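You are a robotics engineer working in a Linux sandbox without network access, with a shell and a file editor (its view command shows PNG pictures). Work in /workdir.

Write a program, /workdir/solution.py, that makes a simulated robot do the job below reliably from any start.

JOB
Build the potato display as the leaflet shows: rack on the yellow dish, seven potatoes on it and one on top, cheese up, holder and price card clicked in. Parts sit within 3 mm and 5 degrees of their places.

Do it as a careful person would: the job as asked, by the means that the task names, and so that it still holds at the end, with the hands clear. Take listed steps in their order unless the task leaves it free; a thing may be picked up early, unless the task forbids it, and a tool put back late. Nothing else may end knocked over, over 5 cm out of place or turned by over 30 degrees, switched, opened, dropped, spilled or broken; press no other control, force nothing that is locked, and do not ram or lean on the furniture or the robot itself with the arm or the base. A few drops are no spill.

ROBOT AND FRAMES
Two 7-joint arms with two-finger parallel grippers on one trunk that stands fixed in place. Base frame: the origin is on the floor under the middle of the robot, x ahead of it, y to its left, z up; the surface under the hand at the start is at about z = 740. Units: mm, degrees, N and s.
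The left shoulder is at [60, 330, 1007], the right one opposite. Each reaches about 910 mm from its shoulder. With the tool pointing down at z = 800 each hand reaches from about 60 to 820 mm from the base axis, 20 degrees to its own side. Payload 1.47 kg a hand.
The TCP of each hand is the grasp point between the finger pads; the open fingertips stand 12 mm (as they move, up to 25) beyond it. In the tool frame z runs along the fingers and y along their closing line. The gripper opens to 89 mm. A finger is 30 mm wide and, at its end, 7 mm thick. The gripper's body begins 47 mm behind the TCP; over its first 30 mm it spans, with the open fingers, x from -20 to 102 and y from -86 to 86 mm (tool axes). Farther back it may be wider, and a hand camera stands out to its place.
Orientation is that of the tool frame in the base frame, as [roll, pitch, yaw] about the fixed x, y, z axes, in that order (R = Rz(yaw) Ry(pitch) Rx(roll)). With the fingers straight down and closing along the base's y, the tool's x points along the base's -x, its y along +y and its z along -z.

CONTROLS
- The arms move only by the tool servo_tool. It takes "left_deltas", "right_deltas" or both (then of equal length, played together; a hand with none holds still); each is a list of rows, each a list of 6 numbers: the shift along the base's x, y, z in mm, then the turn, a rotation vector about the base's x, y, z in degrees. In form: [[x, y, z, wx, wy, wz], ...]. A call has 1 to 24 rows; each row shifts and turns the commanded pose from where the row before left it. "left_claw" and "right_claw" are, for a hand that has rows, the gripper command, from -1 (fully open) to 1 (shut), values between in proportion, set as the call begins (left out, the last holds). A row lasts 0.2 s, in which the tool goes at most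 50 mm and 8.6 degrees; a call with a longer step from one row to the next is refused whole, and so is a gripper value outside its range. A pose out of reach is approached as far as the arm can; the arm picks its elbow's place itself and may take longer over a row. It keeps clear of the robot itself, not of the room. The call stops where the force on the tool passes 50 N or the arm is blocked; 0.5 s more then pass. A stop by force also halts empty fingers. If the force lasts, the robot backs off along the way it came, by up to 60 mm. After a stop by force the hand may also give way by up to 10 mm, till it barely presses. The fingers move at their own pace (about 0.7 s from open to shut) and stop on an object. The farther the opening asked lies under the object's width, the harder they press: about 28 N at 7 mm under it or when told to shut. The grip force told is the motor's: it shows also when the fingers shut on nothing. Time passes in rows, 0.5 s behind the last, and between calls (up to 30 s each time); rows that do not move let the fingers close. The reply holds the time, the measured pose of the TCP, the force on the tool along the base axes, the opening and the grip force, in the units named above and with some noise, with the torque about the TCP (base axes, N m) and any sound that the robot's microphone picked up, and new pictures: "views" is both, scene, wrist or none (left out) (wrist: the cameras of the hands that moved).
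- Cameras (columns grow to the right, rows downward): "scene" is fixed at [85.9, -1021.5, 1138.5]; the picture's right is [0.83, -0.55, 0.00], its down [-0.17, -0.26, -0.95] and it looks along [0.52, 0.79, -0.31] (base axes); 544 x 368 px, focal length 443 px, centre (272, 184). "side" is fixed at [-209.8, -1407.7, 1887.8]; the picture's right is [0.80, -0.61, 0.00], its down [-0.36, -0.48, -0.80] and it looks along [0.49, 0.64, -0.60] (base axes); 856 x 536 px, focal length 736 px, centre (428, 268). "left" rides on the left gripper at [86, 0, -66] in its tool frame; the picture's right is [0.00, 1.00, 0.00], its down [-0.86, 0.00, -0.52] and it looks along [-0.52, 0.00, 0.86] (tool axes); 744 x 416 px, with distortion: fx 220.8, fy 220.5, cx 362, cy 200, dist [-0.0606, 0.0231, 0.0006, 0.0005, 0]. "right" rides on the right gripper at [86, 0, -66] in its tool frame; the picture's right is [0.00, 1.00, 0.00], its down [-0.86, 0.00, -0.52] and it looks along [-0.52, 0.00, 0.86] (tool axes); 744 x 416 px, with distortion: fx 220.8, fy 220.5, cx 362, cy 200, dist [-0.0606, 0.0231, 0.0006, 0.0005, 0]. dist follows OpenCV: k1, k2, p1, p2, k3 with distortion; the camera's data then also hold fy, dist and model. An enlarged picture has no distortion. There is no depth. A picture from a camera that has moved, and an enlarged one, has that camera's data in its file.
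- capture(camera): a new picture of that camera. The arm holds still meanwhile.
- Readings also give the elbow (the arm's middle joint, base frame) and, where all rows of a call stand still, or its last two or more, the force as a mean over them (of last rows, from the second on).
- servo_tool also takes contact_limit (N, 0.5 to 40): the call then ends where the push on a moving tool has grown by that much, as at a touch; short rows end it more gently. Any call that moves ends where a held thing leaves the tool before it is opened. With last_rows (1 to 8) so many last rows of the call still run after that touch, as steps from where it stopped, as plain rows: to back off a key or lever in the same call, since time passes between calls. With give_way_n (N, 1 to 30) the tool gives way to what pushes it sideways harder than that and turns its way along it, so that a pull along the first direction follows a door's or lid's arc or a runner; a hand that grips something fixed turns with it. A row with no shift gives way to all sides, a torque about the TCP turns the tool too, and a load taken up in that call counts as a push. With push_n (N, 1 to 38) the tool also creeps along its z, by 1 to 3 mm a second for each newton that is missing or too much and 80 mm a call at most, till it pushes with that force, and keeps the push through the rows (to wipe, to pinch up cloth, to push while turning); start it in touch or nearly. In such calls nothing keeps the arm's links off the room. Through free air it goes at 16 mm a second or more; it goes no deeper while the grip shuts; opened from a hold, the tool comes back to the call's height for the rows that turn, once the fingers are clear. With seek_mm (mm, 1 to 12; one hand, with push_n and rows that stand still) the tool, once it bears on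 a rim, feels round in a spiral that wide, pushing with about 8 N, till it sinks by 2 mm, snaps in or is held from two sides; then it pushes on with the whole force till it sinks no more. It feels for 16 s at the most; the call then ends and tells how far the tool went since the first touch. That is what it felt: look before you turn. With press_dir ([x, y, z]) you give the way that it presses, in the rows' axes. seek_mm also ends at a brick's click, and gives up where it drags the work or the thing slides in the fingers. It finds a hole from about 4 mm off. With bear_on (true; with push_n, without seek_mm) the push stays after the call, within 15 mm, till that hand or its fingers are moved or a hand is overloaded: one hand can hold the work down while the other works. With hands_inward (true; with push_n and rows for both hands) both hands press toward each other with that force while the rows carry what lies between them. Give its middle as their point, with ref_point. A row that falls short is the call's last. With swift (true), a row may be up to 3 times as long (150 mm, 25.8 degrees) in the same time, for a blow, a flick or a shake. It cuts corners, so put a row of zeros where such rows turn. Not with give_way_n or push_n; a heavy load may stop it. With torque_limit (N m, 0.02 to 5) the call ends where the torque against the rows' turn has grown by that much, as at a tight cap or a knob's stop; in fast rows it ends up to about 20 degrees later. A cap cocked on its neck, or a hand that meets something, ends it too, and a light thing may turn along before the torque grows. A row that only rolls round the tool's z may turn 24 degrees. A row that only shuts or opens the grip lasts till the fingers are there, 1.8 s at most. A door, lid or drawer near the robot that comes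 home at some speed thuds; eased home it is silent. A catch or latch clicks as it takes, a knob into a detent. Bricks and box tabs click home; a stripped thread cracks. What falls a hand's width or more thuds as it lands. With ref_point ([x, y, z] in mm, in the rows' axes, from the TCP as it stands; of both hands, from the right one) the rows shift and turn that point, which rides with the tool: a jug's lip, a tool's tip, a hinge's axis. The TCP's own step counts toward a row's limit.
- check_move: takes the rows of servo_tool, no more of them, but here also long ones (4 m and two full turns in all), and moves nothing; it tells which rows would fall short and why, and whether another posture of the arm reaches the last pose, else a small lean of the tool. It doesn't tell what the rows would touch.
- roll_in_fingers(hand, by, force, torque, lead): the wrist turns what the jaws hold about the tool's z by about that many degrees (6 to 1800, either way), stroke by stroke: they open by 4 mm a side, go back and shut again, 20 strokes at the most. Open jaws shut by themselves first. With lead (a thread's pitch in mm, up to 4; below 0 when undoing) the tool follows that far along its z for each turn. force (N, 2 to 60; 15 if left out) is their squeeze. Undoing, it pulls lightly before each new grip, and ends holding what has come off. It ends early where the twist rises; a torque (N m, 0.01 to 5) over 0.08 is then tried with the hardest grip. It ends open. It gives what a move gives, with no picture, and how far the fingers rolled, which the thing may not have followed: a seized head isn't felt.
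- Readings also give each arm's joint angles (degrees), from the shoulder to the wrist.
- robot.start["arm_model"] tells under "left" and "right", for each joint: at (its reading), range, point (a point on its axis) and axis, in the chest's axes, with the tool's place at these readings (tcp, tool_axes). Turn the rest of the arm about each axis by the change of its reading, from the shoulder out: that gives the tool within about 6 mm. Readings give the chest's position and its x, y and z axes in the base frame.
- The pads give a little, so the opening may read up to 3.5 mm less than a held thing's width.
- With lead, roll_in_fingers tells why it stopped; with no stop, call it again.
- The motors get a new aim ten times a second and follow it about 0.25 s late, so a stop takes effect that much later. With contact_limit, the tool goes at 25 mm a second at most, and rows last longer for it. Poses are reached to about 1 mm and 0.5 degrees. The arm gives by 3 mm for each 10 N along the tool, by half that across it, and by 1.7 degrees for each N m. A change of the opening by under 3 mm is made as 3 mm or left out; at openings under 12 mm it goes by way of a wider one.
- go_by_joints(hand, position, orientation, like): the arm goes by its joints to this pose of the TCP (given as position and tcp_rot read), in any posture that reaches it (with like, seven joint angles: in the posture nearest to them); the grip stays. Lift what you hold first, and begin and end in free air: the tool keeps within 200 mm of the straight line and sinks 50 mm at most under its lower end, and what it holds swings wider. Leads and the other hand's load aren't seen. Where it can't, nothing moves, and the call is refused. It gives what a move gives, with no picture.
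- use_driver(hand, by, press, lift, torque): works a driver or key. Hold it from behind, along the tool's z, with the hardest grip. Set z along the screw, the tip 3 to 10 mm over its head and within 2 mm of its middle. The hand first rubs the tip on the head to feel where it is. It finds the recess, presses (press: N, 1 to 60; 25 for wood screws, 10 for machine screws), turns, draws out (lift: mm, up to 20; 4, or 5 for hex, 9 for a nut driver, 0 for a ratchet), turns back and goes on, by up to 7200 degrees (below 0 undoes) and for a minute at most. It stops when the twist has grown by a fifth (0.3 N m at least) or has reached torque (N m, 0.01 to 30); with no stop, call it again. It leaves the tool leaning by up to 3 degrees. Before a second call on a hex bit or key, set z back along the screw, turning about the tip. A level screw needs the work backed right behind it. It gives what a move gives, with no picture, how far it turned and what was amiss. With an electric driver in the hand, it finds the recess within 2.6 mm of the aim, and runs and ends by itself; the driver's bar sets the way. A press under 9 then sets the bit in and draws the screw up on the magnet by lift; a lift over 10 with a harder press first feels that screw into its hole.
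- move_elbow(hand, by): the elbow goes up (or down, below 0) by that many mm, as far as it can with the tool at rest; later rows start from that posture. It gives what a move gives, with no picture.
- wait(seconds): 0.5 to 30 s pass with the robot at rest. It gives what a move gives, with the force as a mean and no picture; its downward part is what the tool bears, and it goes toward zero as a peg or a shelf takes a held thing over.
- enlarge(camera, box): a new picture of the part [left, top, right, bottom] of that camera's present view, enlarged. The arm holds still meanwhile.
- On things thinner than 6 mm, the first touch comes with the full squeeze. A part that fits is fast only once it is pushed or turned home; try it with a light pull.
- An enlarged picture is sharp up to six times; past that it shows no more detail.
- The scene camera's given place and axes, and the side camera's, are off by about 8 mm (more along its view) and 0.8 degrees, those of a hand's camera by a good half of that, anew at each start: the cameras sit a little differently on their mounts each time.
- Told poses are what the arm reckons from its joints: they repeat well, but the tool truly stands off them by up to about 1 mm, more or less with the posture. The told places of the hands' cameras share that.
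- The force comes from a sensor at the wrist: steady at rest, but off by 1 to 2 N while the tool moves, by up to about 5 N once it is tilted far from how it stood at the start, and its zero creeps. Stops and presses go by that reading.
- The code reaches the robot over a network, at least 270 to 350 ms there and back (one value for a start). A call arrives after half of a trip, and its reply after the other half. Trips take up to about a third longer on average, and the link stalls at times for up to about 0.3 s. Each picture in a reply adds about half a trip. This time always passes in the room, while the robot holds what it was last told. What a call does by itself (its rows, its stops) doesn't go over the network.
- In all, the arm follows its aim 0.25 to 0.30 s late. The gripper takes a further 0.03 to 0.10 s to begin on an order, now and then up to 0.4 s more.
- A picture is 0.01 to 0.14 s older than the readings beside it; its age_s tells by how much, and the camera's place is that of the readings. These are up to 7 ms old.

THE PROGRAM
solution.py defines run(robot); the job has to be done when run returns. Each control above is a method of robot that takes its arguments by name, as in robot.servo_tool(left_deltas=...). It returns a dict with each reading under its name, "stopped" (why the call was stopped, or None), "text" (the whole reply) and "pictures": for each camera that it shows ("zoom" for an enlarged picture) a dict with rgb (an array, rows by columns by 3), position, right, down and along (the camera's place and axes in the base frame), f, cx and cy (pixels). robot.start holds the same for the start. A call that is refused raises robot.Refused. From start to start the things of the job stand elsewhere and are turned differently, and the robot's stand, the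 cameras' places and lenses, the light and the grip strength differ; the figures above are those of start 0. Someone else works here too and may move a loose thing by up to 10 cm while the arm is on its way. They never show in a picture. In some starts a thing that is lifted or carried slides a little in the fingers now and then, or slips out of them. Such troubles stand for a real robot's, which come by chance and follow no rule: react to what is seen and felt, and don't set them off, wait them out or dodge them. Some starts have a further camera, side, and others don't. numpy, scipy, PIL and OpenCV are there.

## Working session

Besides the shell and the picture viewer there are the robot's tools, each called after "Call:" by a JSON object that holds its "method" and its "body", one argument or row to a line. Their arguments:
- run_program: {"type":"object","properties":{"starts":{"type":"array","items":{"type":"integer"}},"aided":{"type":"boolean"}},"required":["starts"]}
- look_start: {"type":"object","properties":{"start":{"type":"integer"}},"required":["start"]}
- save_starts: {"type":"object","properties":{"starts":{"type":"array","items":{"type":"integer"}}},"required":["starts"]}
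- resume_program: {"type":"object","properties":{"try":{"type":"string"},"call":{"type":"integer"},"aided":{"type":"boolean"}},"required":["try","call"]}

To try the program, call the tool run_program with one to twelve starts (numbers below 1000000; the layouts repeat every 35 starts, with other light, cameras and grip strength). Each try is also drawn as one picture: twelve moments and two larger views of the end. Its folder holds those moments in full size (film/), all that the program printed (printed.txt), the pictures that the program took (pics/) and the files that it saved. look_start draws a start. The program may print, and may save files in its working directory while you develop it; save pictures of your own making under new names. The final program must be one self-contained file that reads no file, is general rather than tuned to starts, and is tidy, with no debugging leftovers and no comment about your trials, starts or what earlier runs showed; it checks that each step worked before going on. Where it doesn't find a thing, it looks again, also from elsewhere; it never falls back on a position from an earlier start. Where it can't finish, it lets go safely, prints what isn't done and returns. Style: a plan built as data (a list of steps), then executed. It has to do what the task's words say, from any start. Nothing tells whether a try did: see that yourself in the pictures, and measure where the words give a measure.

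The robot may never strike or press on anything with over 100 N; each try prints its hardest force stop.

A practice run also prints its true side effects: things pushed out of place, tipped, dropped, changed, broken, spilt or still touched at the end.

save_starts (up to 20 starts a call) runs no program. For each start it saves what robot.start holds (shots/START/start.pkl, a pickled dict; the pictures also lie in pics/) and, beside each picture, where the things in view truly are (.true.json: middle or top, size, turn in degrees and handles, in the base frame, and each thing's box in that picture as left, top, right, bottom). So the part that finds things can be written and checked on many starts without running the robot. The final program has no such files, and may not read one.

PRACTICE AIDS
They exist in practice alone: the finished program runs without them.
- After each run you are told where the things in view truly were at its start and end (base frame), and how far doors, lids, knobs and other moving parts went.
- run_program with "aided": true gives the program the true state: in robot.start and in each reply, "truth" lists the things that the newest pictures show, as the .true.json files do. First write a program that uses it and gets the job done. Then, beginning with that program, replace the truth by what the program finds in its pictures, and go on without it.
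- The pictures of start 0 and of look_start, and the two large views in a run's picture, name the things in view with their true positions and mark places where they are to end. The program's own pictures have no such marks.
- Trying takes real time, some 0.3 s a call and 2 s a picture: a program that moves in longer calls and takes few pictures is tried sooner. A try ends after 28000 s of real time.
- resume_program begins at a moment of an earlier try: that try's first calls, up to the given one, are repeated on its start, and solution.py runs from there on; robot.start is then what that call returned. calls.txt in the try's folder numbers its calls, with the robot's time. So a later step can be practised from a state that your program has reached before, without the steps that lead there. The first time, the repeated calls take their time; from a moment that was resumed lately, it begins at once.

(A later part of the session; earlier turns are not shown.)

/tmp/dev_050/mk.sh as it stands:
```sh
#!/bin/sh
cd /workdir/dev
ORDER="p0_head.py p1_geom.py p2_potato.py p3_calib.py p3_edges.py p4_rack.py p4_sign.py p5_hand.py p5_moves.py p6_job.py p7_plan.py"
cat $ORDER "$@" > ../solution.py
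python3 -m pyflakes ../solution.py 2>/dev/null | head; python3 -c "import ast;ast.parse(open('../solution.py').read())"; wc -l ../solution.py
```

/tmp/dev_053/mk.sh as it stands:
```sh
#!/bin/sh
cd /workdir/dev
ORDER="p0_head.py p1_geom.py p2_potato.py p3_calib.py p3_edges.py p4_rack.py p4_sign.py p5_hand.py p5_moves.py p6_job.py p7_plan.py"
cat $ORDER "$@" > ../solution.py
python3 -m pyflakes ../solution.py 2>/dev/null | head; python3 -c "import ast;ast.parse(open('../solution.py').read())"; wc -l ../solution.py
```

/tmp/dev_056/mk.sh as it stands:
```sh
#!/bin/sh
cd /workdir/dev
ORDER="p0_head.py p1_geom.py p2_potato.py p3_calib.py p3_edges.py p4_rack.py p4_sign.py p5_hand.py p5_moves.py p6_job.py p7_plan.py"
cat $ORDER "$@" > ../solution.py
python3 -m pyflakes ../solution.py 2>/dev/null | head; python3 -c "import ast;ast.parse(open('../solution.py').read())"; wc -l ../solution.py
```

```bash
cd /workdir/dev; cut -c1-200 ../runs/056_start125/log.txt; ./py near.py 056
```

```text
ACT holder clicked in #0 0s R [-20, 5, 29, 113, -12, 33, 17] [138, -331, 1294]
    001_finddish_rz see_dish (613.2 -127.0 810.8 yaw -91.7 tilt 0.0) 0.86 T(615 -127 776 yaw -92 tilt 0)
    001_finddish_rz see_rack (613.7 -127.4 814.7 yaw -91.5 tilt 0.6) 0.83 T(615 -128 820 yaw -92 tilt 0)
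    002_findblock_rz see_block (812.1 -297.3 768.0 yaw -112.3 tilt 0.0) 0.74 T(813 -299 754 yaw -112 tilt 0)
    002_findblock_rz see_outline (835.0 -244.8 746.0 yaw -110.9 tilt 0.0) 0.97 
    003_takeholder_rw see_outline (835.9 -244.7 746.0 yaw -109.7 tilt 0.0) 0.67 
    005_lineupholder_rz see_outline (687.3 -177.0 873.5 yaw -91.7 tilt 0.5) 0.73 
    in hand holder [-0.2, -1.8, 0.4, -0.5, 0.4, -0.2]
    006_lineupholder_rw see_rack (613.6 -127.1 814.7 yaw -91.3 tilt 0.6) 0.85 T(615 -128 820 yaw -92 tilt 0)
    006_lineupholder_rw see_outline (721.5 -129.1 844.6 yaw -91.2 tilt 0.3) 0.71 
  TROUBLE #35 ['x', 'setholder', 'clickin'] practice: let go half-way
    007_finddish_rz see_dish (613.0 -126.6 810.9 yaw -91.7 tilt 0.0) 0.85 T(615 -127 776 yaw -92 tilt 0)
    007_finddish_rz see_rack (613.6 -127.0 814.8 yaw -91.4 tilt 0.6) 0.83 T(615 -128 820 yaw -91 tilt 0)
    008_holdersits_rz see_outline (721.7 -129.1 824.1 yaw -91.4 tilt 0.0) 1.00 
ACT holder clicked in #49 1042s R [-6, 18, 31, 95, -21, 53, 32] [194, -317, 1272]
    009_takeholder_rw see_outline (722.2 -130.0 824.1 yaw -91.5 tilt 0.0) 0.83 
    ! #56 clickin 1054s r [714.2, -129.1, 901.5] [-0.9, -2.1, 6.6] 12.0 [0, 31, 22, 98, -43, 30, 51] heard: snap
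    010_finddish_rz see_dish (613.0 -126.9 810.9 yaw -91.7 tilt 0.0) 0.87 T(615 -127 776 yaw -92 tilt 0)
    010_finddish_rz see_rack (613.5 -127.2 814.9 yaw -91.4 tilt 0.7) 0.83 T(615 -128 820 yaw -91 tilt 0)
    011_holdersits_rz see_outline (721.7 -129.6 815.3 yaw -91.6 tilt 0.0) 1.00 
    OFF holdersits [-0.2, 0.7, 0.4, 0.0, 0.0, -0.2] True
DONE holder clicked in #66 1067s
ACT price card clicked in #66 1067s R [-5, 18, 30, 95, -20, 53, 32] [193, -315, 1273]
    012_findblock_rz see_block (811.8 -297.4 768.0 yaw -112.2 tilt 0.0) 0.76 T(812 -299 754 yaw -112 tilt 0)
    012_findblock_rz see_outline (791.9 -351.6 746.0 yaw -112.4 tilt 0.0) 0.98 
    013_takecard_rw see_outline (811.3 -296.1 768.0 yaw -111.9 tilt 0.0) 0.62 
    014_lineupcard_lz see_outline (721.7 -130.5 816.9 yaw -91.6 tilt 0.0) 0.90 
    014_lineupcard_lz see_outline (721.9 -130.0 966.6 yaw -91.7 tilt 0.3) 1.00 
    in hand card [0.1, 0.0, 0.4, 0.0, 0.1, -0.0]
    015_lineupcard_lz see_outline (721.7 -130.5 817.0 yaw -91.6 tilt 0.0) 0.89 
    015_lineupcard_lz see_outline (721.7 -130.1 963.3 yaw -91.7 tilt 0.3) 1.00 
    in hand card [-0.3, 0.0, -0.0, -0.0, 0.0, 0.0]
  DROP card (721.7 -130.0 949.7 yaw -91.4 tilt 0.2)
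  TROUBLE #109 ['x', 'setcard', 'clickin'] the card has left the fingers
    016_cardsits_lz see_outline (721.7 -130.7 817.3 yaw -91.6 tilt 0.0) 0.97 
    016_cardsits_lz see_outline (721.7 -130.5 937.0 yaw -91.6 tilt 0.2) 1.00 
ACT price card clicked in #120 1144s R [-28, 51, 56, 64, 13, 68, -82] [298, -409, 1167]
    ! #131 clickin 1159s r [721.4, -130.1, 1007.5] [0.9, 0.6, 4.7] 1.9 [-30, 53, 56, 70, 14, 63, -86] heard: snap
    017_cardsits_lz see_outline (721.7 -130.7 817.1 yaw -91.6 tilt 0.2) 1.00 
    017_cardsits_lz see_outline (721.7 -130.9 935.7 yaw -91.6 tilt 0.2) 1.00 
    OFF cardsits [-0.1, 0.0, -0.4, 0.0, 0.0, 0.0] True
DONE price card clicked in #136 1166s
    018_findblock_rz see_block (814.3 -298.8 768.0 yaw -112.4 tilt 0.0) 0.93 T(815 -300 754 yaw -112 tilt 0)
ACT block back in its place #142 1180s R [-28, 5, 37, 110, -13, 36, 17] [135, -334, 1295]
    019_findblock_rz see_block (877.6 -317.9 768.0 yaw -107.0 tilt 0.0) 0.92 T(878 -320 754 yaw -107 tilt 0)
DONE block back in its place #152 1202s
DONE dish back in its place #152 1202s
ACT hands clear #152 1202s R [-26, 19, 36, 95, -22, 41, 19] [194, -362, 1271]
DONE hands clear #161 1214s
real 103 s
056_start125 {'fing': (39, 129, 'takecard', 'r'), 'body': (39, 145, 'returnblock', 'r'), 'wrist': (72, 146, 'returnblock', 'r')}
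```

```bash
cd /workdir/dev; ./mk.sh dbg.py
```

```text
2391 ../solution.py
```

Call:
{"method": "run_program", "body": {
  "starts": [245,246,247,248,249,250,251,252,253,254,255,256],
  "aided": true
}}

```text
start 245: the program ran to its end; ended at 1259 s after 838 calls; force stops 0; side effects: none; picture: runs/057_start245/film.png
truly, at the start (base frame, mm): square yellow dish middle [575.0, -186.0, 776.0], turned -93.0 degrees; potato rack middle [471.0, -529.0, 765.0], turned -11.0 degrees; cheese potato middle [476.0, 61.0, 764.0], turned -179.0 degrees; cheese potato middle [479.0, 146.0, 764.0], turned 174.0 degrees; cheese potato middle [480.0, 229.0, 764.0], turned -1.0 degrees; cheese potato middle [574.0, 57.0, 764.0], turned 178.0 degrees; cheese potato middle [575.0, 140.0, 764.0], turned -6.0 degrees; cheese potato middle [580.0, 229.0, 764.0], turned -177.0 degrees; cheese potato middle [670.0, 50.0, 764.0], turned 2.0 degrees; cheese potato middle [675.0, 139.0, 764.0], turned 176.0 degrees; card holder middle [769.0, -467.0, 811.0], turned -55.0 degrees; cheese potato price card middle [836.0, -561.0, 781.0], turned -55.0 degrees; dark baking tray middle [576.0, 141.0, 746.0], turned -92.0 degrees; uncapped kale pouch middle [557.0, 400.0, 806.0], turned -87.0 degrees; uncapped kale pouch middle [627.0, 400.0, 806.0], turned -92.0 degrees
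truly, at the end (base frame, mm): square yellow dish middle [575.0, -186.0, 776.0], turned -93.0 degrees; potato rack middle [575.0, -187.0, 820.0], turned -93.0 degrees; cheese potato middle [641.0, -238.0, 835.0], turned -94.0 degrees; cheese potato middle [647.0, -141.0, 835.0], turned -93.0 degrees; cheese potato middle [578.0, -109.0, 835.0], turned -93.0 degrees; cheese potato middle [569.0, -263.0, 835.0], turned -94.0 degrees; cheese potato middle [573.0, -186.0, 835.0], turned -93.0 degrees; cheese potato middle [506.0, -134.0, 835.0], turned -93.0 degrees; cheese potato middle [500.0, -230.0, 835.0], turned -94.0 degrees; cheese potato middle [675.0, 139.0, 764.0], turned 176.0 degrees; card holder middle [770.0, -466.0, 811.0], turned -56.0 degrees; cheese potato price card middle [835.0, -560.0, 781.0], turned -56.0 degrees; uncapped kale pouch middle [557.0, 400.0, 806.0], turned -87.0 degrees; uncapped carrot pouch middle [557.0, 520.0, 806.0], turned -93.0 degrees; uncapped kale pouch middle [627.0, 400.0, 806.0], turned -92.0 degrees; uncapped carrot pouch middle [627.0, 520.0, 806.0], turned -88.0 degrees
truly, parts that move: pizza box inner wall turns from 90 (shut) to 0 (open) degrees: 0 at the start, 0 to 0 on the way, 0 at the end; pizza box wall top turns from 90 (shut) to 0 (open) degrees: -0 at the start, -0 to -0 on the way, -0 at the end; pizza box right front ear turns from 90 (shut) to 0 (open) degrees: -0 at the start, -0 to -0 on the way, -0 at the end; pizza box left front ear turns from 90 (shut) to 0 (open) degrees: -0 at the start, -0 to -0 on the way, -0 at the end
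front left potato on the rack: the dish is not to be seen
front left potato on the rack: the dish is not to be seen
front left potato on the rack: the dish is not to be seen
front left potato on the rack: the dish is not to be seen
front left potato on the rack: the dish is not to be seen
front left potato on the rack: the dish is not to be seen
Not done: front left potato on the rack; back right potato still in place; back left potato still in place; right potato still in place; middle potato still in place; left potato still in place; front right potato still in place; potato on top; block still within reach; holder clicked in; price card clicked in

start 246: the program ran to its end; ended at 1279 s after 824 calls; force stops 0; side effects: none; picture: runs/057_start246/film.png
truly, at the start (base frame, mm): square yellow dish middle [597.0, -164.0, 776.0], turned -87.0 degrees; potato rack middle [484.0, -495.0, 765.0], turned 53.0 degrees; cheese potato middle [528.0, 66.0, 764.0], turned -176.0 degrees; cheese potato middle [528.0, 152.0, 764.0], turned 177.0 degrees; cheese potato middle [525.0, 235.0, 764.0], turned 2.0 degrees; cheese potato middle [626.0, 67.0, 764.0], turned -179.0 degrees; cheese potato middle [623.0, 150.0, 764.0], turned -3.0 degrees; cheese potato middle [625.0, 239.0, 764.0], turned -174.0 degrees; cheese potato middle [723.0, 65.0, 764.0], turned 5.0 degrees; cheese potato middle [724.0, 154.0, 764.0], turned 179.0 degrees; card holder middle [818.0, -361.0, 811.0], turned -66.0 degrees; cheese potato price card middle [866.0, -465.0, 781.0], turned -66.0 degrees; dark baking tray middle [625.0, 152.0, 746.0], turned -89.0 degrees; uncapped kale pouch middle [557.0, 400.0, 806.0], turned -87.0 degrees; uncapped kale pouch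 middle [627.0, 400.0, 806.0], turned -92.0 degrees; uncapped kale pouch middle [697.0, 400.0, 806.0], turned -89.0 degrees
truly, at the end (base frame, mm): square yellow dish middle [597.0, -164.0, 776.0], turned -87.0 degrees; potato rack middle [597.0, -165.0, 820.0], turned -87.0 degrees; cheese potato middle [668.0, -208.0, 835.0], turned -88.0 degrees; cheese potato middle [664.0, -113.0, 835.0], turned -87.0 degrees; cheese potato middle [596.0, -164.0, 835.0], turned -88.0 degrees; cheese potato middle [598.0, -241.0, 835.0], turned -88.0 degrees; cheese potato middle [595.0, -164.0, 874.0], turned -87.0 degrees; cheese potato middle [528.0, -215.0, 835.0], turned -88.0 degrees; cheese potato middle [592.0, -87.0, 835.0], turned -87.0 degrees; cheese potato middle [522.0, -119.0, 835.0], turned -87.0 degrees; card holder middle [705.0, -160.0, 881.0], turned -87.0 degrees; cheese potato price card middle [706.0, -159.0, 969.0], turned -87.0 degrees; uncapped kale pouch middle [557.0, 400.0, 806.0], turned -87.0 degrees; uncapped carrot pouch middle [557.0, 520.0, 806.0], turned -93.0 degrees; uncapped kale pouch middle [627.0, 400.0, 806.0], turned -92.0 degrees; uncapped carrot pouch middle [627.0, 520.0, 806.0], turned -88.0 degrees
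middle potato on the rack: the potato is not where it was
The potato display is built.

start 247: the program ran to its end; ended at 1175 s after 757 calls; force stops 0; side effects: none; picture: runs/057_start247/film.png
truly, at the start (base frame, mm): square yellow dish middle [684.0, -232.0, 776.0], turned -93.0 degrees; potato rack middle [586.0, -554.0, 765.0], turned 159.0 degrees; cheese potato middle [521.0, -10.0, 764.0], turned -178.0 degrees; cheese potato middle [523.0, 76.0, 764.0], turned 175.0 degrees; cheese potato middle [522.0, 159.0, 764.0], turned 0.0 degrees; cheese potato middle [620.0, -11.0, 764.0], turned 179.0 degrees; cheese potato middle [619.0, 72.0, 764.0], turned -5.0 degrees; cheese potato middle [622.0, 161.0, 764.0], turned -176.0 degrees; cheese potato middle [716.0, -16.0, 764.0], turned 3.0 degrees; cheese potato middle [719.0, 73.0, 764.0], turned 177.0 degrees; card holder middle [857.0, -487.0, 811.0], turned -102.0 degrees; cheese potato price card middle [834.0, -599.0, 781.0], turned -102.0 degrees; dark baking tray middle [620.0, 73.0, 746.0], turned -91.0 degrees; uncapped kale pouch middle [607.0, 350.0, 806.0], turned -87.0 degrees
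truly, at the end (base frame, mm): square yellow dish middle [713.0, -306.0, 776.0], turned -95.0 degrees; potato rack middle [712.0, -306.0, 820.0], turned -95.0 degrees; cheese potato middle [777.0, -358.0, 835.0], turned -95.0 degrees; cheese potato middle [784.0, -262.0, 835.0], turned -95.0 degrees; cheese potato middle [711.0, -305.0, 835.0], turned -95.0 degrees; cheese potato middle [704.0, -382.0, 835.0], turned -95.0 degrees; cheese potato middle [716.0, -228.0, 835.0], turned -94.0 degrees; cheese potato middle [644.0, -251.0, 835.0], turned -95.0 degrees; cheese potato middle [636.0, -348.0, 835.0], turned -94.0 degrees; cheese potato middle [710.0, -306.0, 874.0], turned -94.0 degrees; card holder middle [819.0, -315.0, 881.0], turned -94.0 degrees; cheese potato price card middle [819.0, -315.0, 969.0], turned -95.0 degrees; uncapped kale pouch middle [607.0, 350.0, 806.0], turned -87.0 degrees; uncapped carrot pouch middle [607.0, 470.0, 806.0], turned -93.0 degrees; uncapped kale pouch middle [677.0, 350.0, 806.0], turned -92.0 degrees; uncapped carrot pouch middle [677.0, 470.0, 806.0], turned -88.0 degrees
truly, parts that move: pizza box inner wall turns from 90 (shut) to 0 (open) degrees: 0 at the start, 0 to 0 on the way, 0 at the end; pizza box wall top turns from 90 (shut) to 0 (open) degrees: -0 at the start, -0 to -0 on the way, -0 at the end; pizza box left front ear turns from 90 (shut) to 0 (open) degrees: -0 at the start, -0 to -0 on the way, -0 at the end
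The potato display is built.

start 248: the program ran to its end; ended at 1091 s after 737 calls; force stops 0; side effects: none; picture: runs/057_start248/film.png
truly, at the start (base frame, mm): square yellow dish middle [627.0, -176.0, 776.0], turned -91.0 degrees; potato rack middle [606.0, -517.0, 765.0], turned -112.0 degrees; cheese potato middle [484.0, 57.0, 764.0], turned -177.0 degrees; cheese potato middle [484.0, 143.0, 764.0], turned 176.0 degrees; cheese potato middle [481.0, 225.0, 764.0], turned 1.0 degrees; cheese potato middle [582.0, 57.0, 764.0], turned -180.0 degrees; cheese potato middle [579.0, 140.0, 764.0], turned -4.0 degrees; cheese potato middle [581.0, 229.0, 764.0], turned -175.0 degrees; cheese potato middle [678.0, 54.0, 764.0], turned 4.0 degrees; cheese potato middle [679.0, 143.0, 764.0], turned 178.0 degrees; card holder middle [873.0, -411.0, 811.0], turned -104.0 degrees; cheese potato price card middle [847.0, -523.0, 781.0], turned -104.0 degrees; dark baking tray middle [580.0, 141.0, 746.0], turned -90.0 degrees
truly, at the end (base frame, mm): square yellow dish middle [627.0, -176.0, 776.0], turned -91.0 degrees; potato rack middle [627.0, -176.0, 820.0], turned -91.0 degrees; cheese potato middle [695.0, -223.0, 835.0], turned -91.0 degrees; cheese potato middle [696.0, -127.0, 835.0], turned -91.0 degrees; cheese potato middle [626.0, -175.0, 835.0], turned -91.0 degrees; cheese potato middle [625.0, -252.0, 835.0], turned -90.0 degrees; cheese potato middle [626.0, -98.0, 835.0], turned -91.0 degrees; cheese potato middle [556.0, -126.0, 835.0], turned -91.0 degrees; cheese potato middle [554.0, -223.0, 835.0], turned -91.0 degrees; cheese potato middle [625.0, -175.0, 874.0], turned -91.0 degrees; card holder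 middle [735.0, -177.0, 881.0], turned -90.0 degrees; cheese potato price card middle [736.0, -177.0, 969.0], turned -90.0 degrees; uncapped kale pouch middle [607.0, 400.0, 806.0], turned -87.0 degrees; uncapped carrot pouch middle [607.0, 520.0, 806.0], turned -93.0 degrees; uncapped kale pouch middle [677.0, 400.0, 806.0], turned -92.0 degrees; uncapped carrot pouch middle [677.0, 520.0, 806.0], turned -88.0 degrees
truly, parts that move: pizza box inner wall turns from 90 (shut) to 0 (open) degrees: 0 at the start, 0 to 0 on the way, 0 at the end; pizza box wall top turns from 90 (shut) to 0 (open) degrees: -0 at the start, -0 to -0 on the way, -0 at the end; pizza box front wall turns from 90 (shut) to 0 (open) degrees: -0 at the start, -0 to -0 on the way, -0 at the end; pizza box left front ear turns from 90 (shut) to 0 (open) degrees: -0 at the start, -0 to -0 on the way, -0 at the end
right potato on the rack: the potato is not where it was
The potato display is built.

start 249: the program ran to its end; ended at 1123 s after 799 calls; force stops 0; side effects: none; picture: runs/057_start249/film.png
truly, at the start (base frame, mm): square yellow dish middle [589.0, -199.0, 776.0], turned -87.0 degrees; potato rack middle [463.0, -528.0, 765.0], turned -51.0 degrees; cheese potato middle [509.0, 53.0, 764.0], turned -171.0 degrees; cheese potato middle [500.0, 139.0, 764.0], turned -178.0 degrees; cheese potato middle [488.0, 221.0, 764.0], turned 7.0 degrees; cheese potato middle [606.0, 64.0, 764.0], turned -174.0 degrees; cheese potato middle [595.0, 146.0, 764.0], turned 2.0 degrees; cheese potato middle [587.0, 235.0, 764.0], turned -169.0 degrees; cheese potato middle [702.0, 71.0, 764.0], turned 10.0 degrees; cheese potato middle [694.0, 160.0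, 764.0], turned -176.0 degrees; card holder middle [832.0, -350.0, 811.0], turned -89.0 degrees; cheese potato price card middle [836.0, -465.0, 781.0], turned -89.0 degrees; dark baking tray middle [596.0, 148.0, 746.0], turned -84.0 degrees; uncapped kale pouch middle [557.0, 400.0, 806.0], turned -87.0 degrees; uncapped kale pouch middle [627.0, 400.0, 806.0], turned -92.0 degrees
truly, at the end (base frame, mm): square yellow dish middle [589.0, -199.0, 776.0], turned -87.0 degrees; potato rack middle [588.0, -199.0, 820.0], turned -87.0 degrees; cheese potato middle [659.0, -242.0, 835.0], turned -87.0 degrees; cheese potato middle [654.0, -146.0, 835.0], turned -87.0 degrees; cheese potato middle [586.0, -198.0, 835.0], turned -87.0 degrees; cheese potato middle [591.0, -274.0, 835.0], turned -87.0 degrees; cheese potato middle [583.0, -121.0, 835.0], turned -87.0 degrees; cheese potato middle [514.0, -154.0, 835.0], turned -87.0 degrees; cheese potato middle [519.0, -250.0, 835.0], turned -87.0 degrees; cheese potato middle [587.0, -197.0, 874.0], turned -87.0 degrees; card holder middle [696.0, -193.0, 881.0], turned -86.0 degrees; cheese potato price card middle [697.0, -192.0, 969.0], turned -87.0 degrees; uncapped kale pouch middle [557.0, 400.0, 806.0], turned -87.0 degrees; uncapped carrot pouch middle [557.0, 520.0, 806.0], turned -93.0 degrees; uncapped kale pouch middle [627.0, 400.0, 806.0], turned -92.0 degrees; uncapped carrot pouch middle [627.0, 520.0, 806.0], turned -88.0 degrees
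truly, parts that move: pizza box inner wall turns from 90 (shut) to 0 (open) degrees: 0 at the start, 0 to 0 on the way, 0 at the end
right potato on the rack: the potato is not where it was
The potato display is built.

start 250: the program ran to its end; ended at 1163 s after 766 calls; force stops 0; side effects: none; picture: runs/057_start250/film.png
truly, at the start (base frame, mm): square yellow dish middle [607.0, -158.0, 776.0], turned -85.0 degrees; potato rack middle [537.0, -483.0, 765.0], turned 26.0 degrees; cheese potato middle [449.0, 87.0, 764.0], turned 177.0 degrees; cheese potato middle [457.0, 173.0, 764.0], turned 170.0 degrees; cheese potato middle [463.0, 255.0, 764.0], turned -5.0 degrees; cheese potato middle [546.0, 77.0, 764.0], turned 174.0 degrees; cheese potato middle [552.0, 160.0, 764.0], turned -10.0 degrees; cheese potato middle [563.0, 249.0, 764.0], turned 179.0 degrees; cheese potato middle [641.0, 65.0, 764.0], turned -2.0 degrees; cheese potato middle [652.0, 153.0, 764.0], turned 172.0 degrees; card holder middle [802.0, -420.0, 811.0], turned -65.0 degrees; cheese potato price card middle [850.0, -524.0, 781.0], turned -65.0 degrees; dark baking tray middle [553.0, 162.0, 746.0], turned -96.0 degrees; uncapped kale pouch middle [557.0, 400.0, 806.0], turned -87.0 degrees; uncapped kale pouch middle [627.0, 400.0, 806.0], turned -92.0 degrees; uncapped kale pouch middle [697.0, 400.0, 806.0], turned -89.0 degrees
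truly, at the end (base frame, mm): square yellow dish middle [607.0, -158.0, 776.0], turned -85.0 degrees; potato rack middle [608.0, -156.0, 820.0], turned -86.0 degrees; cheese potato middle [680.0, -198.0, 835.0], turned -86.0 degrees; cheese potato middle [611.0, -233.0, 835.0], turned -88.0 degrees; cheese potato middle [541.0, -209.0, 835.0], turned -86.0 degrees; cheese potato middle [672.0, -101.0, 835.0], turned -85.0 degrees; cheese potato middle [606.0, -156.0, 835.0], turned -85.0 degrees; cheese potato middle [605.0, -155.0, 874.0], turned -86.0 degrees; cheese potato middle [601.0, -79.0, 835.0], turned -86.0 degrees; cheese potato middle [532.0, -113.0, 835.0], turned -85.0 degrees; card holder middle [716.0, -147.0, 881.0], turned -85.0 degrees; cheese potato price card middle [716.0, -146.0, 969.0], turned -85.0 degrees; uncapped kale pouch middle [557.0, 400.0, 806.0], turned -87.0 degrees; uncapped carrot pouch middle [557.0, 520.0, 806.0], turned -93.0 degrees; uncapped kale pouch middle [627.0, 400.0, 806.0], turned -92.0 degrees; uncapped carrot pouch middle [627.0, 520.0, 806.0], turned -88.0 degrees
truly, parts that move: pizza box inner wall turns from 90 (shut) to 0 (open) degrees: 0 at the start, 0 to 0 on the way, 0 at the end; pizza box left front ear turns from 90 (shut) to 0 (open) degrees: -0 at the start, -0 to -0 on the way, -0 at the end
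rack on the dish: the rack is not where it was
The potato display is built.

start 251: the program ran to its end; ended at 1141 s after 771 calls; force stops 0; side effects: none; picture: runs/057_start251/film.png
truly, at the start (base frame, mm): square yellow dish middle [555.0, -167.0, 776.0], turned 70.0 degrees; potato rack middle [568.0, -481.0, 765.0], turned -91.0 degrees; cheese potato middle [526.0, 79.0, 764.0], turned -175.0 degrees; cheese potato middle [523.0, 165.0, 764.0], turned 178.0 degrees; cheese potato middle [517.0, 248.0, 764.0], turned 3.0 degrees; cheese potato middle [624.0, 83.0, 764.0], turned -178.0 degrees; cheese potato middle [619.0, 166.0, 764.0], turned -2.0 degrees; cheese potato middle [617.0, 255.0, 764.0], turned -173.0 degrees; cheese potato middle [720.0, 84.0, 764.0], turned 6.0 degrees; cheese potato middle [719.0, 173.0, 764.0], turned -180.0 degrees; card holder middle [861.0, -382.0, 811.0], turned -85.0 degrees; cheese potato price card middle [872.0, -497.0, 781.0], turned -85.0 degrees; dark baking tray middle [620.0, 167.0, 746.0], turned -88.0 degrees; uncapped kale pouch middle [607.0, 400.0, 806.0], turned -87.0 degrees; uncapped kale pouch middle [677.0, 400.0, 806.0], turned -92.0 degrees; uncapped carrot pouch middle [607.0, 520.0, 806.0], turned -93.0 degrees
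truly, at the end (base frame, mm): square yellow dish middle [555.0, -167.0, 776.0], turned 70.0 degrees; potato rack middle [554.0, -168.0, 820.0], turned -110.0 degrees; cheese potato middle [603.0, -235.0, 835.0], turned -111.0 degrees; cheese potato middle [636.0, -145.0, 835.0], turned -111.0 degrees; cheese potato middle [553.0, -166.0, 835.0], turned -110.0 degrees; cheese potato middle [527.0, -237.0, 835.0], turned -110.0 degrees; cheese potato middle [580.0, -94.0, 835.0], turned -110.0 degrees; cheese potato middle [504.0, -96.0, 835.0], turned -110.0 degrees; cheese potato middle [471.0, -187.0, 835.0], turned -110.0 degrees; cheese potato middle [553.0, -165.0, 874.0], turned -110.0 degrees; card holder middle [656.0, -205.0, 881.0], turned -110.0 degrees; cheese potato price card middle [657.0, -204.0, 969.0], turned -110.0 degrees; uncapped kale pouch middle [607.0, 400.0, 806.0], turned -87.0 degrees; uncapped carrot pouch middle [607.0, 520.0, 806.0], turned -93.0 degrees; uncapped kale pouch middle [677.0, 400.0, 806.0], turned -92.0 degrees; uncapped carrot pouch middle [677.0, 520.0, 806.0], turned -88.0 degrees
truly, parts that move: pizza box inner wall turns from 90 (shut) to 0 (open) degrees: 0 at the start, 0 to 0 on the way, 0 at the end; pizza box wall top turns from 90 (shut) to 0 (open) degrees: -0 at the start, -0 to -0 on the way, -0 at the end; pizza box front wall turns from 90 (shut) to 0 (open) degrees: -0 at the start, -0 to -0 on the way, -0 at the end; pizza box left front ear turns from 90 (shut) to 0 (open) degrees: -0 at the start, -0 to -0 on the way, -0 at the end
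The potato display is built.

start 252: the program ran to its end; ended at 1233 s after 853 calls; force stops 0; side effects: none; picture: runs/057_start252/film.png
truly, at the start (base frame, mm): square yellow dish middle [626.0, -149.0, 776.0], turned -88.0 degrees; potato rack middle [486.0, -444.0, 765.0], turned -175.0 degrees; cheese potato middle [518.0, 94.0, 764.0], turned -176.0 degrees; cheese potato middle [517.0, 180.0, 764.0], turned 177.0 degrees; cheese potato middle [513.0, 263.0, 764.0], turned 2.0 degrees; cheese potato middle [616.0, 97.0, 764.0], turned -179.0 degrees; cheese potato middle [612.0, 179.0, 764.0], turned -3.0 degrees; cheese potato middle [612.0, 269.0, 764.0], turned -174.0 degrees; cheese potato middle [712.0, 95.0, 764.0], turned 5.0 degrees; cheese potato middle [712.0, 185.0, 764.0], turned 179.0 degrees; card holder middle [901.0, -319.0, 811.0], turned -123.0 degrees; cheese potato price card middle [840.0, -416.0, 781.0], turned -123.0 degrees; dark baking tray middle [613.0, 181.0, 746.0], turned -89.0 degrees; uncapped kale pouch middle [557.0, 450.0, 806.0], turned -87.0 degrees; uncapped kale pouch middle [627.0, 450.0, 806.0], turned -92.0 degrees
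truly, at the end (base frame, mm): square yellow dish middle [626.0, -149.0, 776.0], turned -88.0 degrees; potato rack middle [626.0, -148.0, 820.0], turned -89.0 degrees; cheese potato middle [695.0, -193.0, 835.0], turned -88.0 degrees; cheese potato middle [693.0, -97.0, 835.0], turned -89.0 degrees; cheese potato middle [625.0, -147.0, 835.0], turned -89.0 degrees; cheese potato middle [627.0, -224.0, 835.0], turned -89.0 degrees; cheese potato middle [623.0, -71.0, 835.0], turned -88.0 degrees; cheese potato middle [553.0, -100.0, 835.0], turned -88.0 degrees; cheese potato middle [556.0, -198.0, 835.0], turned -89.0 degrees; cheese potato middle [625.0, -148.0, 874.0], turned -88.0 degrees; card holder middle [734.0, -145.0, 881.0], turned -88.0 degrees; cheese potato price card middle [734.0, -144.0, 969.0], turned -88.0 degrees; uncapped kale pouch middle [557.0, 450.0, 806.0], turned -87.0 degrees; uncapped carrot pouch middle [557.0, 570.0, 806.0], turned -93.0 degrees; uncapped kale pouch middle [627.0, 450.0, 806.0], turned -92.0 degrees; uncapped carrot pouch middle [627.0, 570.0, 806.0], turned -88.0 degrees
truly, parts that move: pizza box inner wall turns from 90 (shut) to 0 (open) degrees: 0 at the start, 0 to 0 on the way, 0 at the end; pizza box wall top turns from 90 (shut) to 0 (open) degrees: -0 at the start, -0 to -0 on the way, -0 at the end; pizza box right front ear turns from 90 (shut) to 0 (open) degrees: -0 at the start, -0 to -0 on the way, -0 at the end
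left potato on the rack: the potato is not where it was
potato on top: the left hand was stopped
The potato display is built.

start 253: the program ran to its end; ended at 987 s after 679 calls; force stops 0; side effects: none; picture: runs/057_start253/film.png
truly, at the start (base frame, mm): square yellow dish middle [598.0, -212.0, 776.0], turned -90.0 degrees; potato rack middle [537.0, -542.0, 765.0], turned -104.0 degrees; cheese potato middle [443.0, 9.0, 764.0], turned -171.0 degrees; cheese potato middle [434.0, 94.0, 764.0], turned -178.0 degrees; cheese potato middle [422.0, 176.0, 764.0], turned 7.0 degrees; cheese potato middle [541.0, 20.0, 764.0], turned -174.0 degrees; cheese potato middle [529.0, 102.0, 764.0], turned 2.0 degrees; cheese potato middle [521.0, 191.0, 764.0], turned -169.0 degrees; cheese potato middle [636.0, 27.0, 764.0], turned 10.0 degrees; cheese potato middle [628.0, 116.0, 764.0], turned -176.0 degrees; card holder middle [792.0, -497.0, 811.0], turned -98.0 degrees; cheese potato price card middle [776.0, -611.0, 781.0], turned -98.0 degrees; dark baking tray middle [530.0, 103.0, 746.0], turned -84.0 degrees; uncapped kale pouch middle [557.0, 350.0, 806.0], turned -87.0 degrees
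truly, at the end (base frame, mm): square yellow dish middle [598.0, -212.0, 776.0], turned -90.0 degrees; potato rack middle [597.0, -211.0, 820.0], turned -90.0 degrees; cheese potato middle [666.0, -258.0, 835.0], turned -90.0 degrees; cheese potato middle [666.0, -162.0, 835.0], turned -90.0 degrees; cheese potato middle [595.0, -210.0, 835.0], turned -90.0 degrees; cheese potato middle [596.0, -288.0, 835.0], turned -90.0 degrees; cheese potato middle [596.0, -133.0, 835.0], turned -90.0 degrees; cheese potato middle [526.0, -162.0, 835.0], turned -90.0 degrees; cheese potato middle [526.0, -259.0, 835.0], turned -90.0 degrees; cheese potato middle [596.0, -211.0, 874.0], turned -90.0 degrees; card holder middle [705.0, -212.0, 881.0], turned -90.0 degrees; cheese potato price card middle [705.0, -211.0, 969.0], turned -89.0 degrees; uncapped kale pouch middle [557.0, 350.0, 806.0], turned -87.0 degrees; uncapped carrot pouch middle [557.0, 470.0, 806.0], turned -93.0 degrees; uncapped kale pouch middle [627.0, 350.0, 806.0], turned -92.0 degrees; uncapped carrot pouch middle [627.0, 470.0, 806.0], turned -88.0 degrees
truly, parts that move: pizza box inner wall turns from 90 (shut) to 0 (open) degrees: 0 at the start, 0 to 0 on the way, 0 at the end; pizza box wall top turns from 90 (shut) to 0 (open) degrees: -0 at the start, -0 to -0 on the way, -0 at the end; pizza box front wall turns from 90 (shut) to 0 (open) degrees: -0 at the start, -0 to -0 on the way, -0 at the end; pizza box left front ear turns from 90 (shut) to 0 (open) degrees: -0 at the start, -0 to -0 on the way, -0 at the end
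middle potato on the rack: the potato is not where it was
The potato display is built.

start 254: the program ran to its end; ended at 270 s after 193 calls; force stops 0; side effects: none; picture: runs/057_start254/film.png
truly, at the start (base frame, mm): square yellow dish middle [635.0, -116.0, 776.0], turned -91.0 degrees; potato rack middle [498.0, -452.0, 765.0], turned -87.0 degrees; cheese potato middle [522.0, 113.0, 764.0], turned -173.0 degrees; cheese potato middle [516.0, 198.0, 764.0], turned -180.0 degrees; cheese potato middle [508.0, 281.0, 764.0], turned 5.0 degrees; cheese potato middle [620.0, 120.0, 764.0], turned -176.0 degrees; cheese potato middle [612.0, 202.0, 764.0], turned 0.0 degrees; cheese potato middle [608.0, 291.0, 764.0], turned -171.0 degrees; cheese potato middle [716.0, 123.0, 764.0], turned 8.0 degrees; cheese potato middle [712.0, 212.0, 764.0], turned -178.0 degrees; card holder middle [745.0, -421.0, 811.0], turned -68.0 degrees; cheese potato price card middle [789.0, -527.0, 781.0], turned -68.0 degrees; uncapped kale pouch middle [557.0, 450.0, 806.0], turned -87.0 degrees; dark baking tray middle [613.0, 204.0, 746.0], turned -86.0 degrees; uncapped kale pouch middle [627.0, 450.0, 806.0], turned -92.0 degrees; uncapped kale pouch middle [697.0, 450.0, 806.0], turned -89.0 degrees
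truly, at the end (base frame, mm): square yellow dish middle [635.0, -116.0, 776.0], turned -91.0 degrees; potato rack middle [498.0, -452.0, 765.0], turned -87.0 degrees; cheese potato middle [522.0, 113.0, 764.0], turned -173.0 degrees; cheese potato middle [516.0, 198.0, 764.0], turned -180.0 degrees; cheese potato middle [508.0, 281.0, 764.0], turned 5.0 degrees; cheese potato middle [620.0, 120.0, 764.0], turned -176.0 degrees; cheese potato middle [612.0, 202.0, 764.0], turned 0.0 degrees; cheese potato middle [608.0, 291.0, 764.0], turned -171.0 degrees; cheese potato middle [716.0, 123.0, 764.0], turned 8.0 degrees; cheese potato middle [712.0, 212.0, 764.0], turned -178.0 degrees; card holder middle [745.0, -421.0, 811.0], turned -68.0 degrees; cheese potato price card middle [789.0, -527.0, 781.0], turned -68.0 degrees; uncapped kale pouch middle [557.0, 450.0, 806.0], turned -87.0 degrees; uncapped carrot pouch middle [557.0, 570.0, 806.0], turned -93.0 degrees; uncapped kale pouch middle [627.0, 450.0, 806.0], turned -92.0 degrees; uncapped carrot pouch middle [627.0, 570.0, 806.0], turned -88.0 degrees
truly, parts that move: pizza box inner wall turns from 90 (shut) to 0 (open) degrees: 0 at the start, 0 to 0 on the way, 0 at the end; pizza box wall top turns from 90 (shut) to 0 (open) degrees: -0 at the start, -0 to -0 on the way, -0 at the end; pizza box front wall turns from 90 (shut) to 0 (open) degrees: -0 at the start, -0 to -0 on the way, -0 at the end; pizza box left front ear turns from 90 (shut) to 0 (open) degrees: -0 at the start, -0 to -0 on the way, -0 at the end
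rack on the dish: the rack is not where it was
rack on the dish: the rack is not where it was
rack on the dish: the rack is not where it was
rack on the dish: the rack is not where it was
rack on the dish: the rack is not where it was
rack on the dish: the rack is not where it was
Not done: rack on the dish; block within reach; back right potato on the rack; back left potato on the rack; right potato on the rack; middle potato on the rack; left potato on the rack; front right potato on the rack; front left potato on the rack; back right potato still in place; back left potato still in place; right potato still in place; middle potato still in place; left potato still in place; front right potato still in place; potato on top; block still within reach; holder clicked in; price card clicked in

start 255: the program ran to its end; ended at 1159 s after 747 calls; force stops 0; side effects: none; picture: runs/057_start255/film.png
truly, at the start (base frame, mm): square yellow dish middle [636.0, -175.0, 776.0], turned -92.0 degrees; potato rack middle [581.0, -522.0, 765.0], turned 87.0 degrees; cheese potato middle [468.0, 82.0, 764.0], turned 177.0 degrees; cheese potato middle [478.0, 167.0, 764.0], turned 170.0 degrees; cheese potato middle [485.0, 250.0, 764.0], turned -5.0 degrees; cheese potato middle [565.0, 71.0, 764.0], turned 174.0 degrees; cheese potato middle [572.0, 153.0, 764.0], turned -10.0 degrees; cheese potato middle [584.0, 242.0, 764.0], turned 179.0 degrees; cheese potato middle [661.0, 57.0, 764.0], turned -2.0 degrees; cheese potato middle [672.0, 146.0, 764.0], turned 172.0 degrees; card holder middle [850.0, -399.0, 811.0], turned -109.0 degrees; cheese potato price card middle [814.0, -509.0, 781.0], turned -109.0 degrees; uncapped kale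 pouch middle [557.0, 400.0, 806.0], turned -87.0 degrees; dark baking tray middle [574.0, 155.0, 746.0], turned -96.0 degrees; uncapped kale pouch middle [627.0, 400.0, 806.0], turned -92.0 degrees; uncapped kale pouch middle [697.0, 400.0, 806.0], turned -89.0 degrees
truly, at the end (base frame, mm): square yellow dish middle [636.0, -175.0, 776.0], turned -92.0 degrees; potato rack middle [635.0, -176.0, 820.0], turned -92.0 degrees; cheese potato middle [701.0, -226.0, 835.0], turned -93.0 degrees; cheese potato middle [630.0, -252.0, 835.0], turned -93.0 degrees; cheese potato middle [562.0, -221.0, 835.0], turned -93.0 degrees; cheese potato middle [706.0, -130.0, 835.0], turned -92.0 degrees; cheese potato middle [634.0, -175.0, 835.0], turned -92.0 degrees; cheese potato middle [634.0, -175.0, 874.0], turned -92.0 degrees; cheese potato middle [636.0, -98.0, 835.0], turned -92.0 degrees; cheese potato middle [566.0, -124.0, 835.0], turned -92.0 degrees; card holder middle [743.0, -180.0, 881.0], turned -92.0 degrees; cheese potato price card middle [744.0, -180.0, 969.0], turned -93.0 degrees; uncapped kale pouch middle [557.0, 400.0, 806.0], turned -87.0 degrees; uncapped carrot pouch middle [557.0, 520.0, 806.0], turned -93.0 degrees; uncapped kale pouch middle [627.0, 400.0, 806.0], turned -92.0 degrees; uncapped carrot pouch middle [627.0, 520.0, 806.0], turned -88.0 degrees
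truly, parts that move: pizza box inner wall turns from 90 (shut) to 0 (open) degrees: 0 at the start, 0 to 0 on the way, 0 at the end; pizza box left front ear turns from 90 (shut) to 0 (open) degrees: -0 at the start, -0 to -0 on the way, -0 at the end; pizza box wall top turns from 90 (shut) to 0 (open) degrees: -0 at the start, -0 to -0 on the way, -0 at the end; pizza box front wall turns from 90 (shut) to 0 (open) degrees: -0 at the start, -0 to -0 on the way, -0 at the end
The potato display is built.

start 256: the program ran to its end; ended at 1267 s after 834 calls; force stops 0; side effects: none; picture: runs/057_start256/film.png
truly, at the start (base frame, mm): square yellow dish middle [579.0, -114.0, 776.0], turned -85.0 degrees; potato rack middle [507.0, -452.0, 765.0], turned -56.0 degrees; cheese potato middle [507.0, 120.0, 764.0], turned -176.0 degrees; cheese potato middle [506.0, 206.0, 764.0], turned 177.0 degrees; cheese potato middle [503.0, 288.0, 764.0], turned 2.0 degrees; cheese potato middle [605.0, 121.0, 764.0], turned -179.0 degrees; cheese potato middle [602.0, 203.0, 764.0], turned -3.0 degrees; cheese potato middle [603.0, 293.0, 764.0], turned -174.0 degrees; cheese potato middle [701.0, 118.0, 764.0], turned 5.0 degrees; cheese potato middle [702.0, 208.0, 764.0], turned 179.0 degrees; card holder middle [823.0, -383.0, 811.0], turned -63.0 degrees; cheese potato price card middle [876.0, -485.0, 781.0], turned -63.0 degrees; dark baking tray middle [603.0, 205.0, 746.0], turned -89.0 degrees; uncapped kale pouch middle [557.0, 450.0, 806.0], turned -87.0 degrees; uncapped kale pouch middle [627.0, 450.0, 806.0], turned -92.0 degrees
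truly, at the end (base frame, mm): square yellow dish middle [579.0, -114.0, 776.0], turned -85.0 degrees; potato rack middle [579.0, -115.0, 820.0], turned -85.0 degrees; cheese potato middle [651.0, -156.0, 835.0], turned -85.0 degrees; cheese potato middle [643.0, -60.0, 835.0], turned -85.0 degrees; cheese potato middle [571.0, -37.0, 835.0], turned -85.0 degrees; cheese potato middle [584.0, -191.0, 835.0], turned -85.0 degrees; cheese potato middle [578.0, -115.0, 835.0], turned -85.0 degrees; cheese potato middle [504.0, -72.0, 835.0], turned -85.0 degrees; cheese potato middle [512.0, -169.0, 835.0], turned -85.0 degrees; cheese potato middle [577.0, -114.0, 874.0], turned -85.0 degrees; card holder middle [686.0, -106.0, 881.0], turned -85.0 degrees; cheese potato price card middle [687.0, -105.0, 969.0], turned -85.0 degrees; uncapped kale pouch middle [557.0, 450.0, 806.0], turned -87.0 degrees; uncapped carrot pouch middle [557.0, 570.0, 806.0], turned -93.0 degrees; uncapped kale pouch middle [627.0, 450.0, 806.0], turned -92.0 degrees; uncapped carrot pouch middle [627.0, 570.0, 806.0], turned -88.0 degrees
truly, parts that move: pizza box inner wall turns from 90 (shut) to 0 (open) degrees: 0 at the start, 0 to 0 on the way, 0 at the end; pizza box left front ear turns from 90 (shut) to 0 (open) degrees: -0 at the start, -0 to -0 on the way, -0 at the end
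The potato display is built.
```

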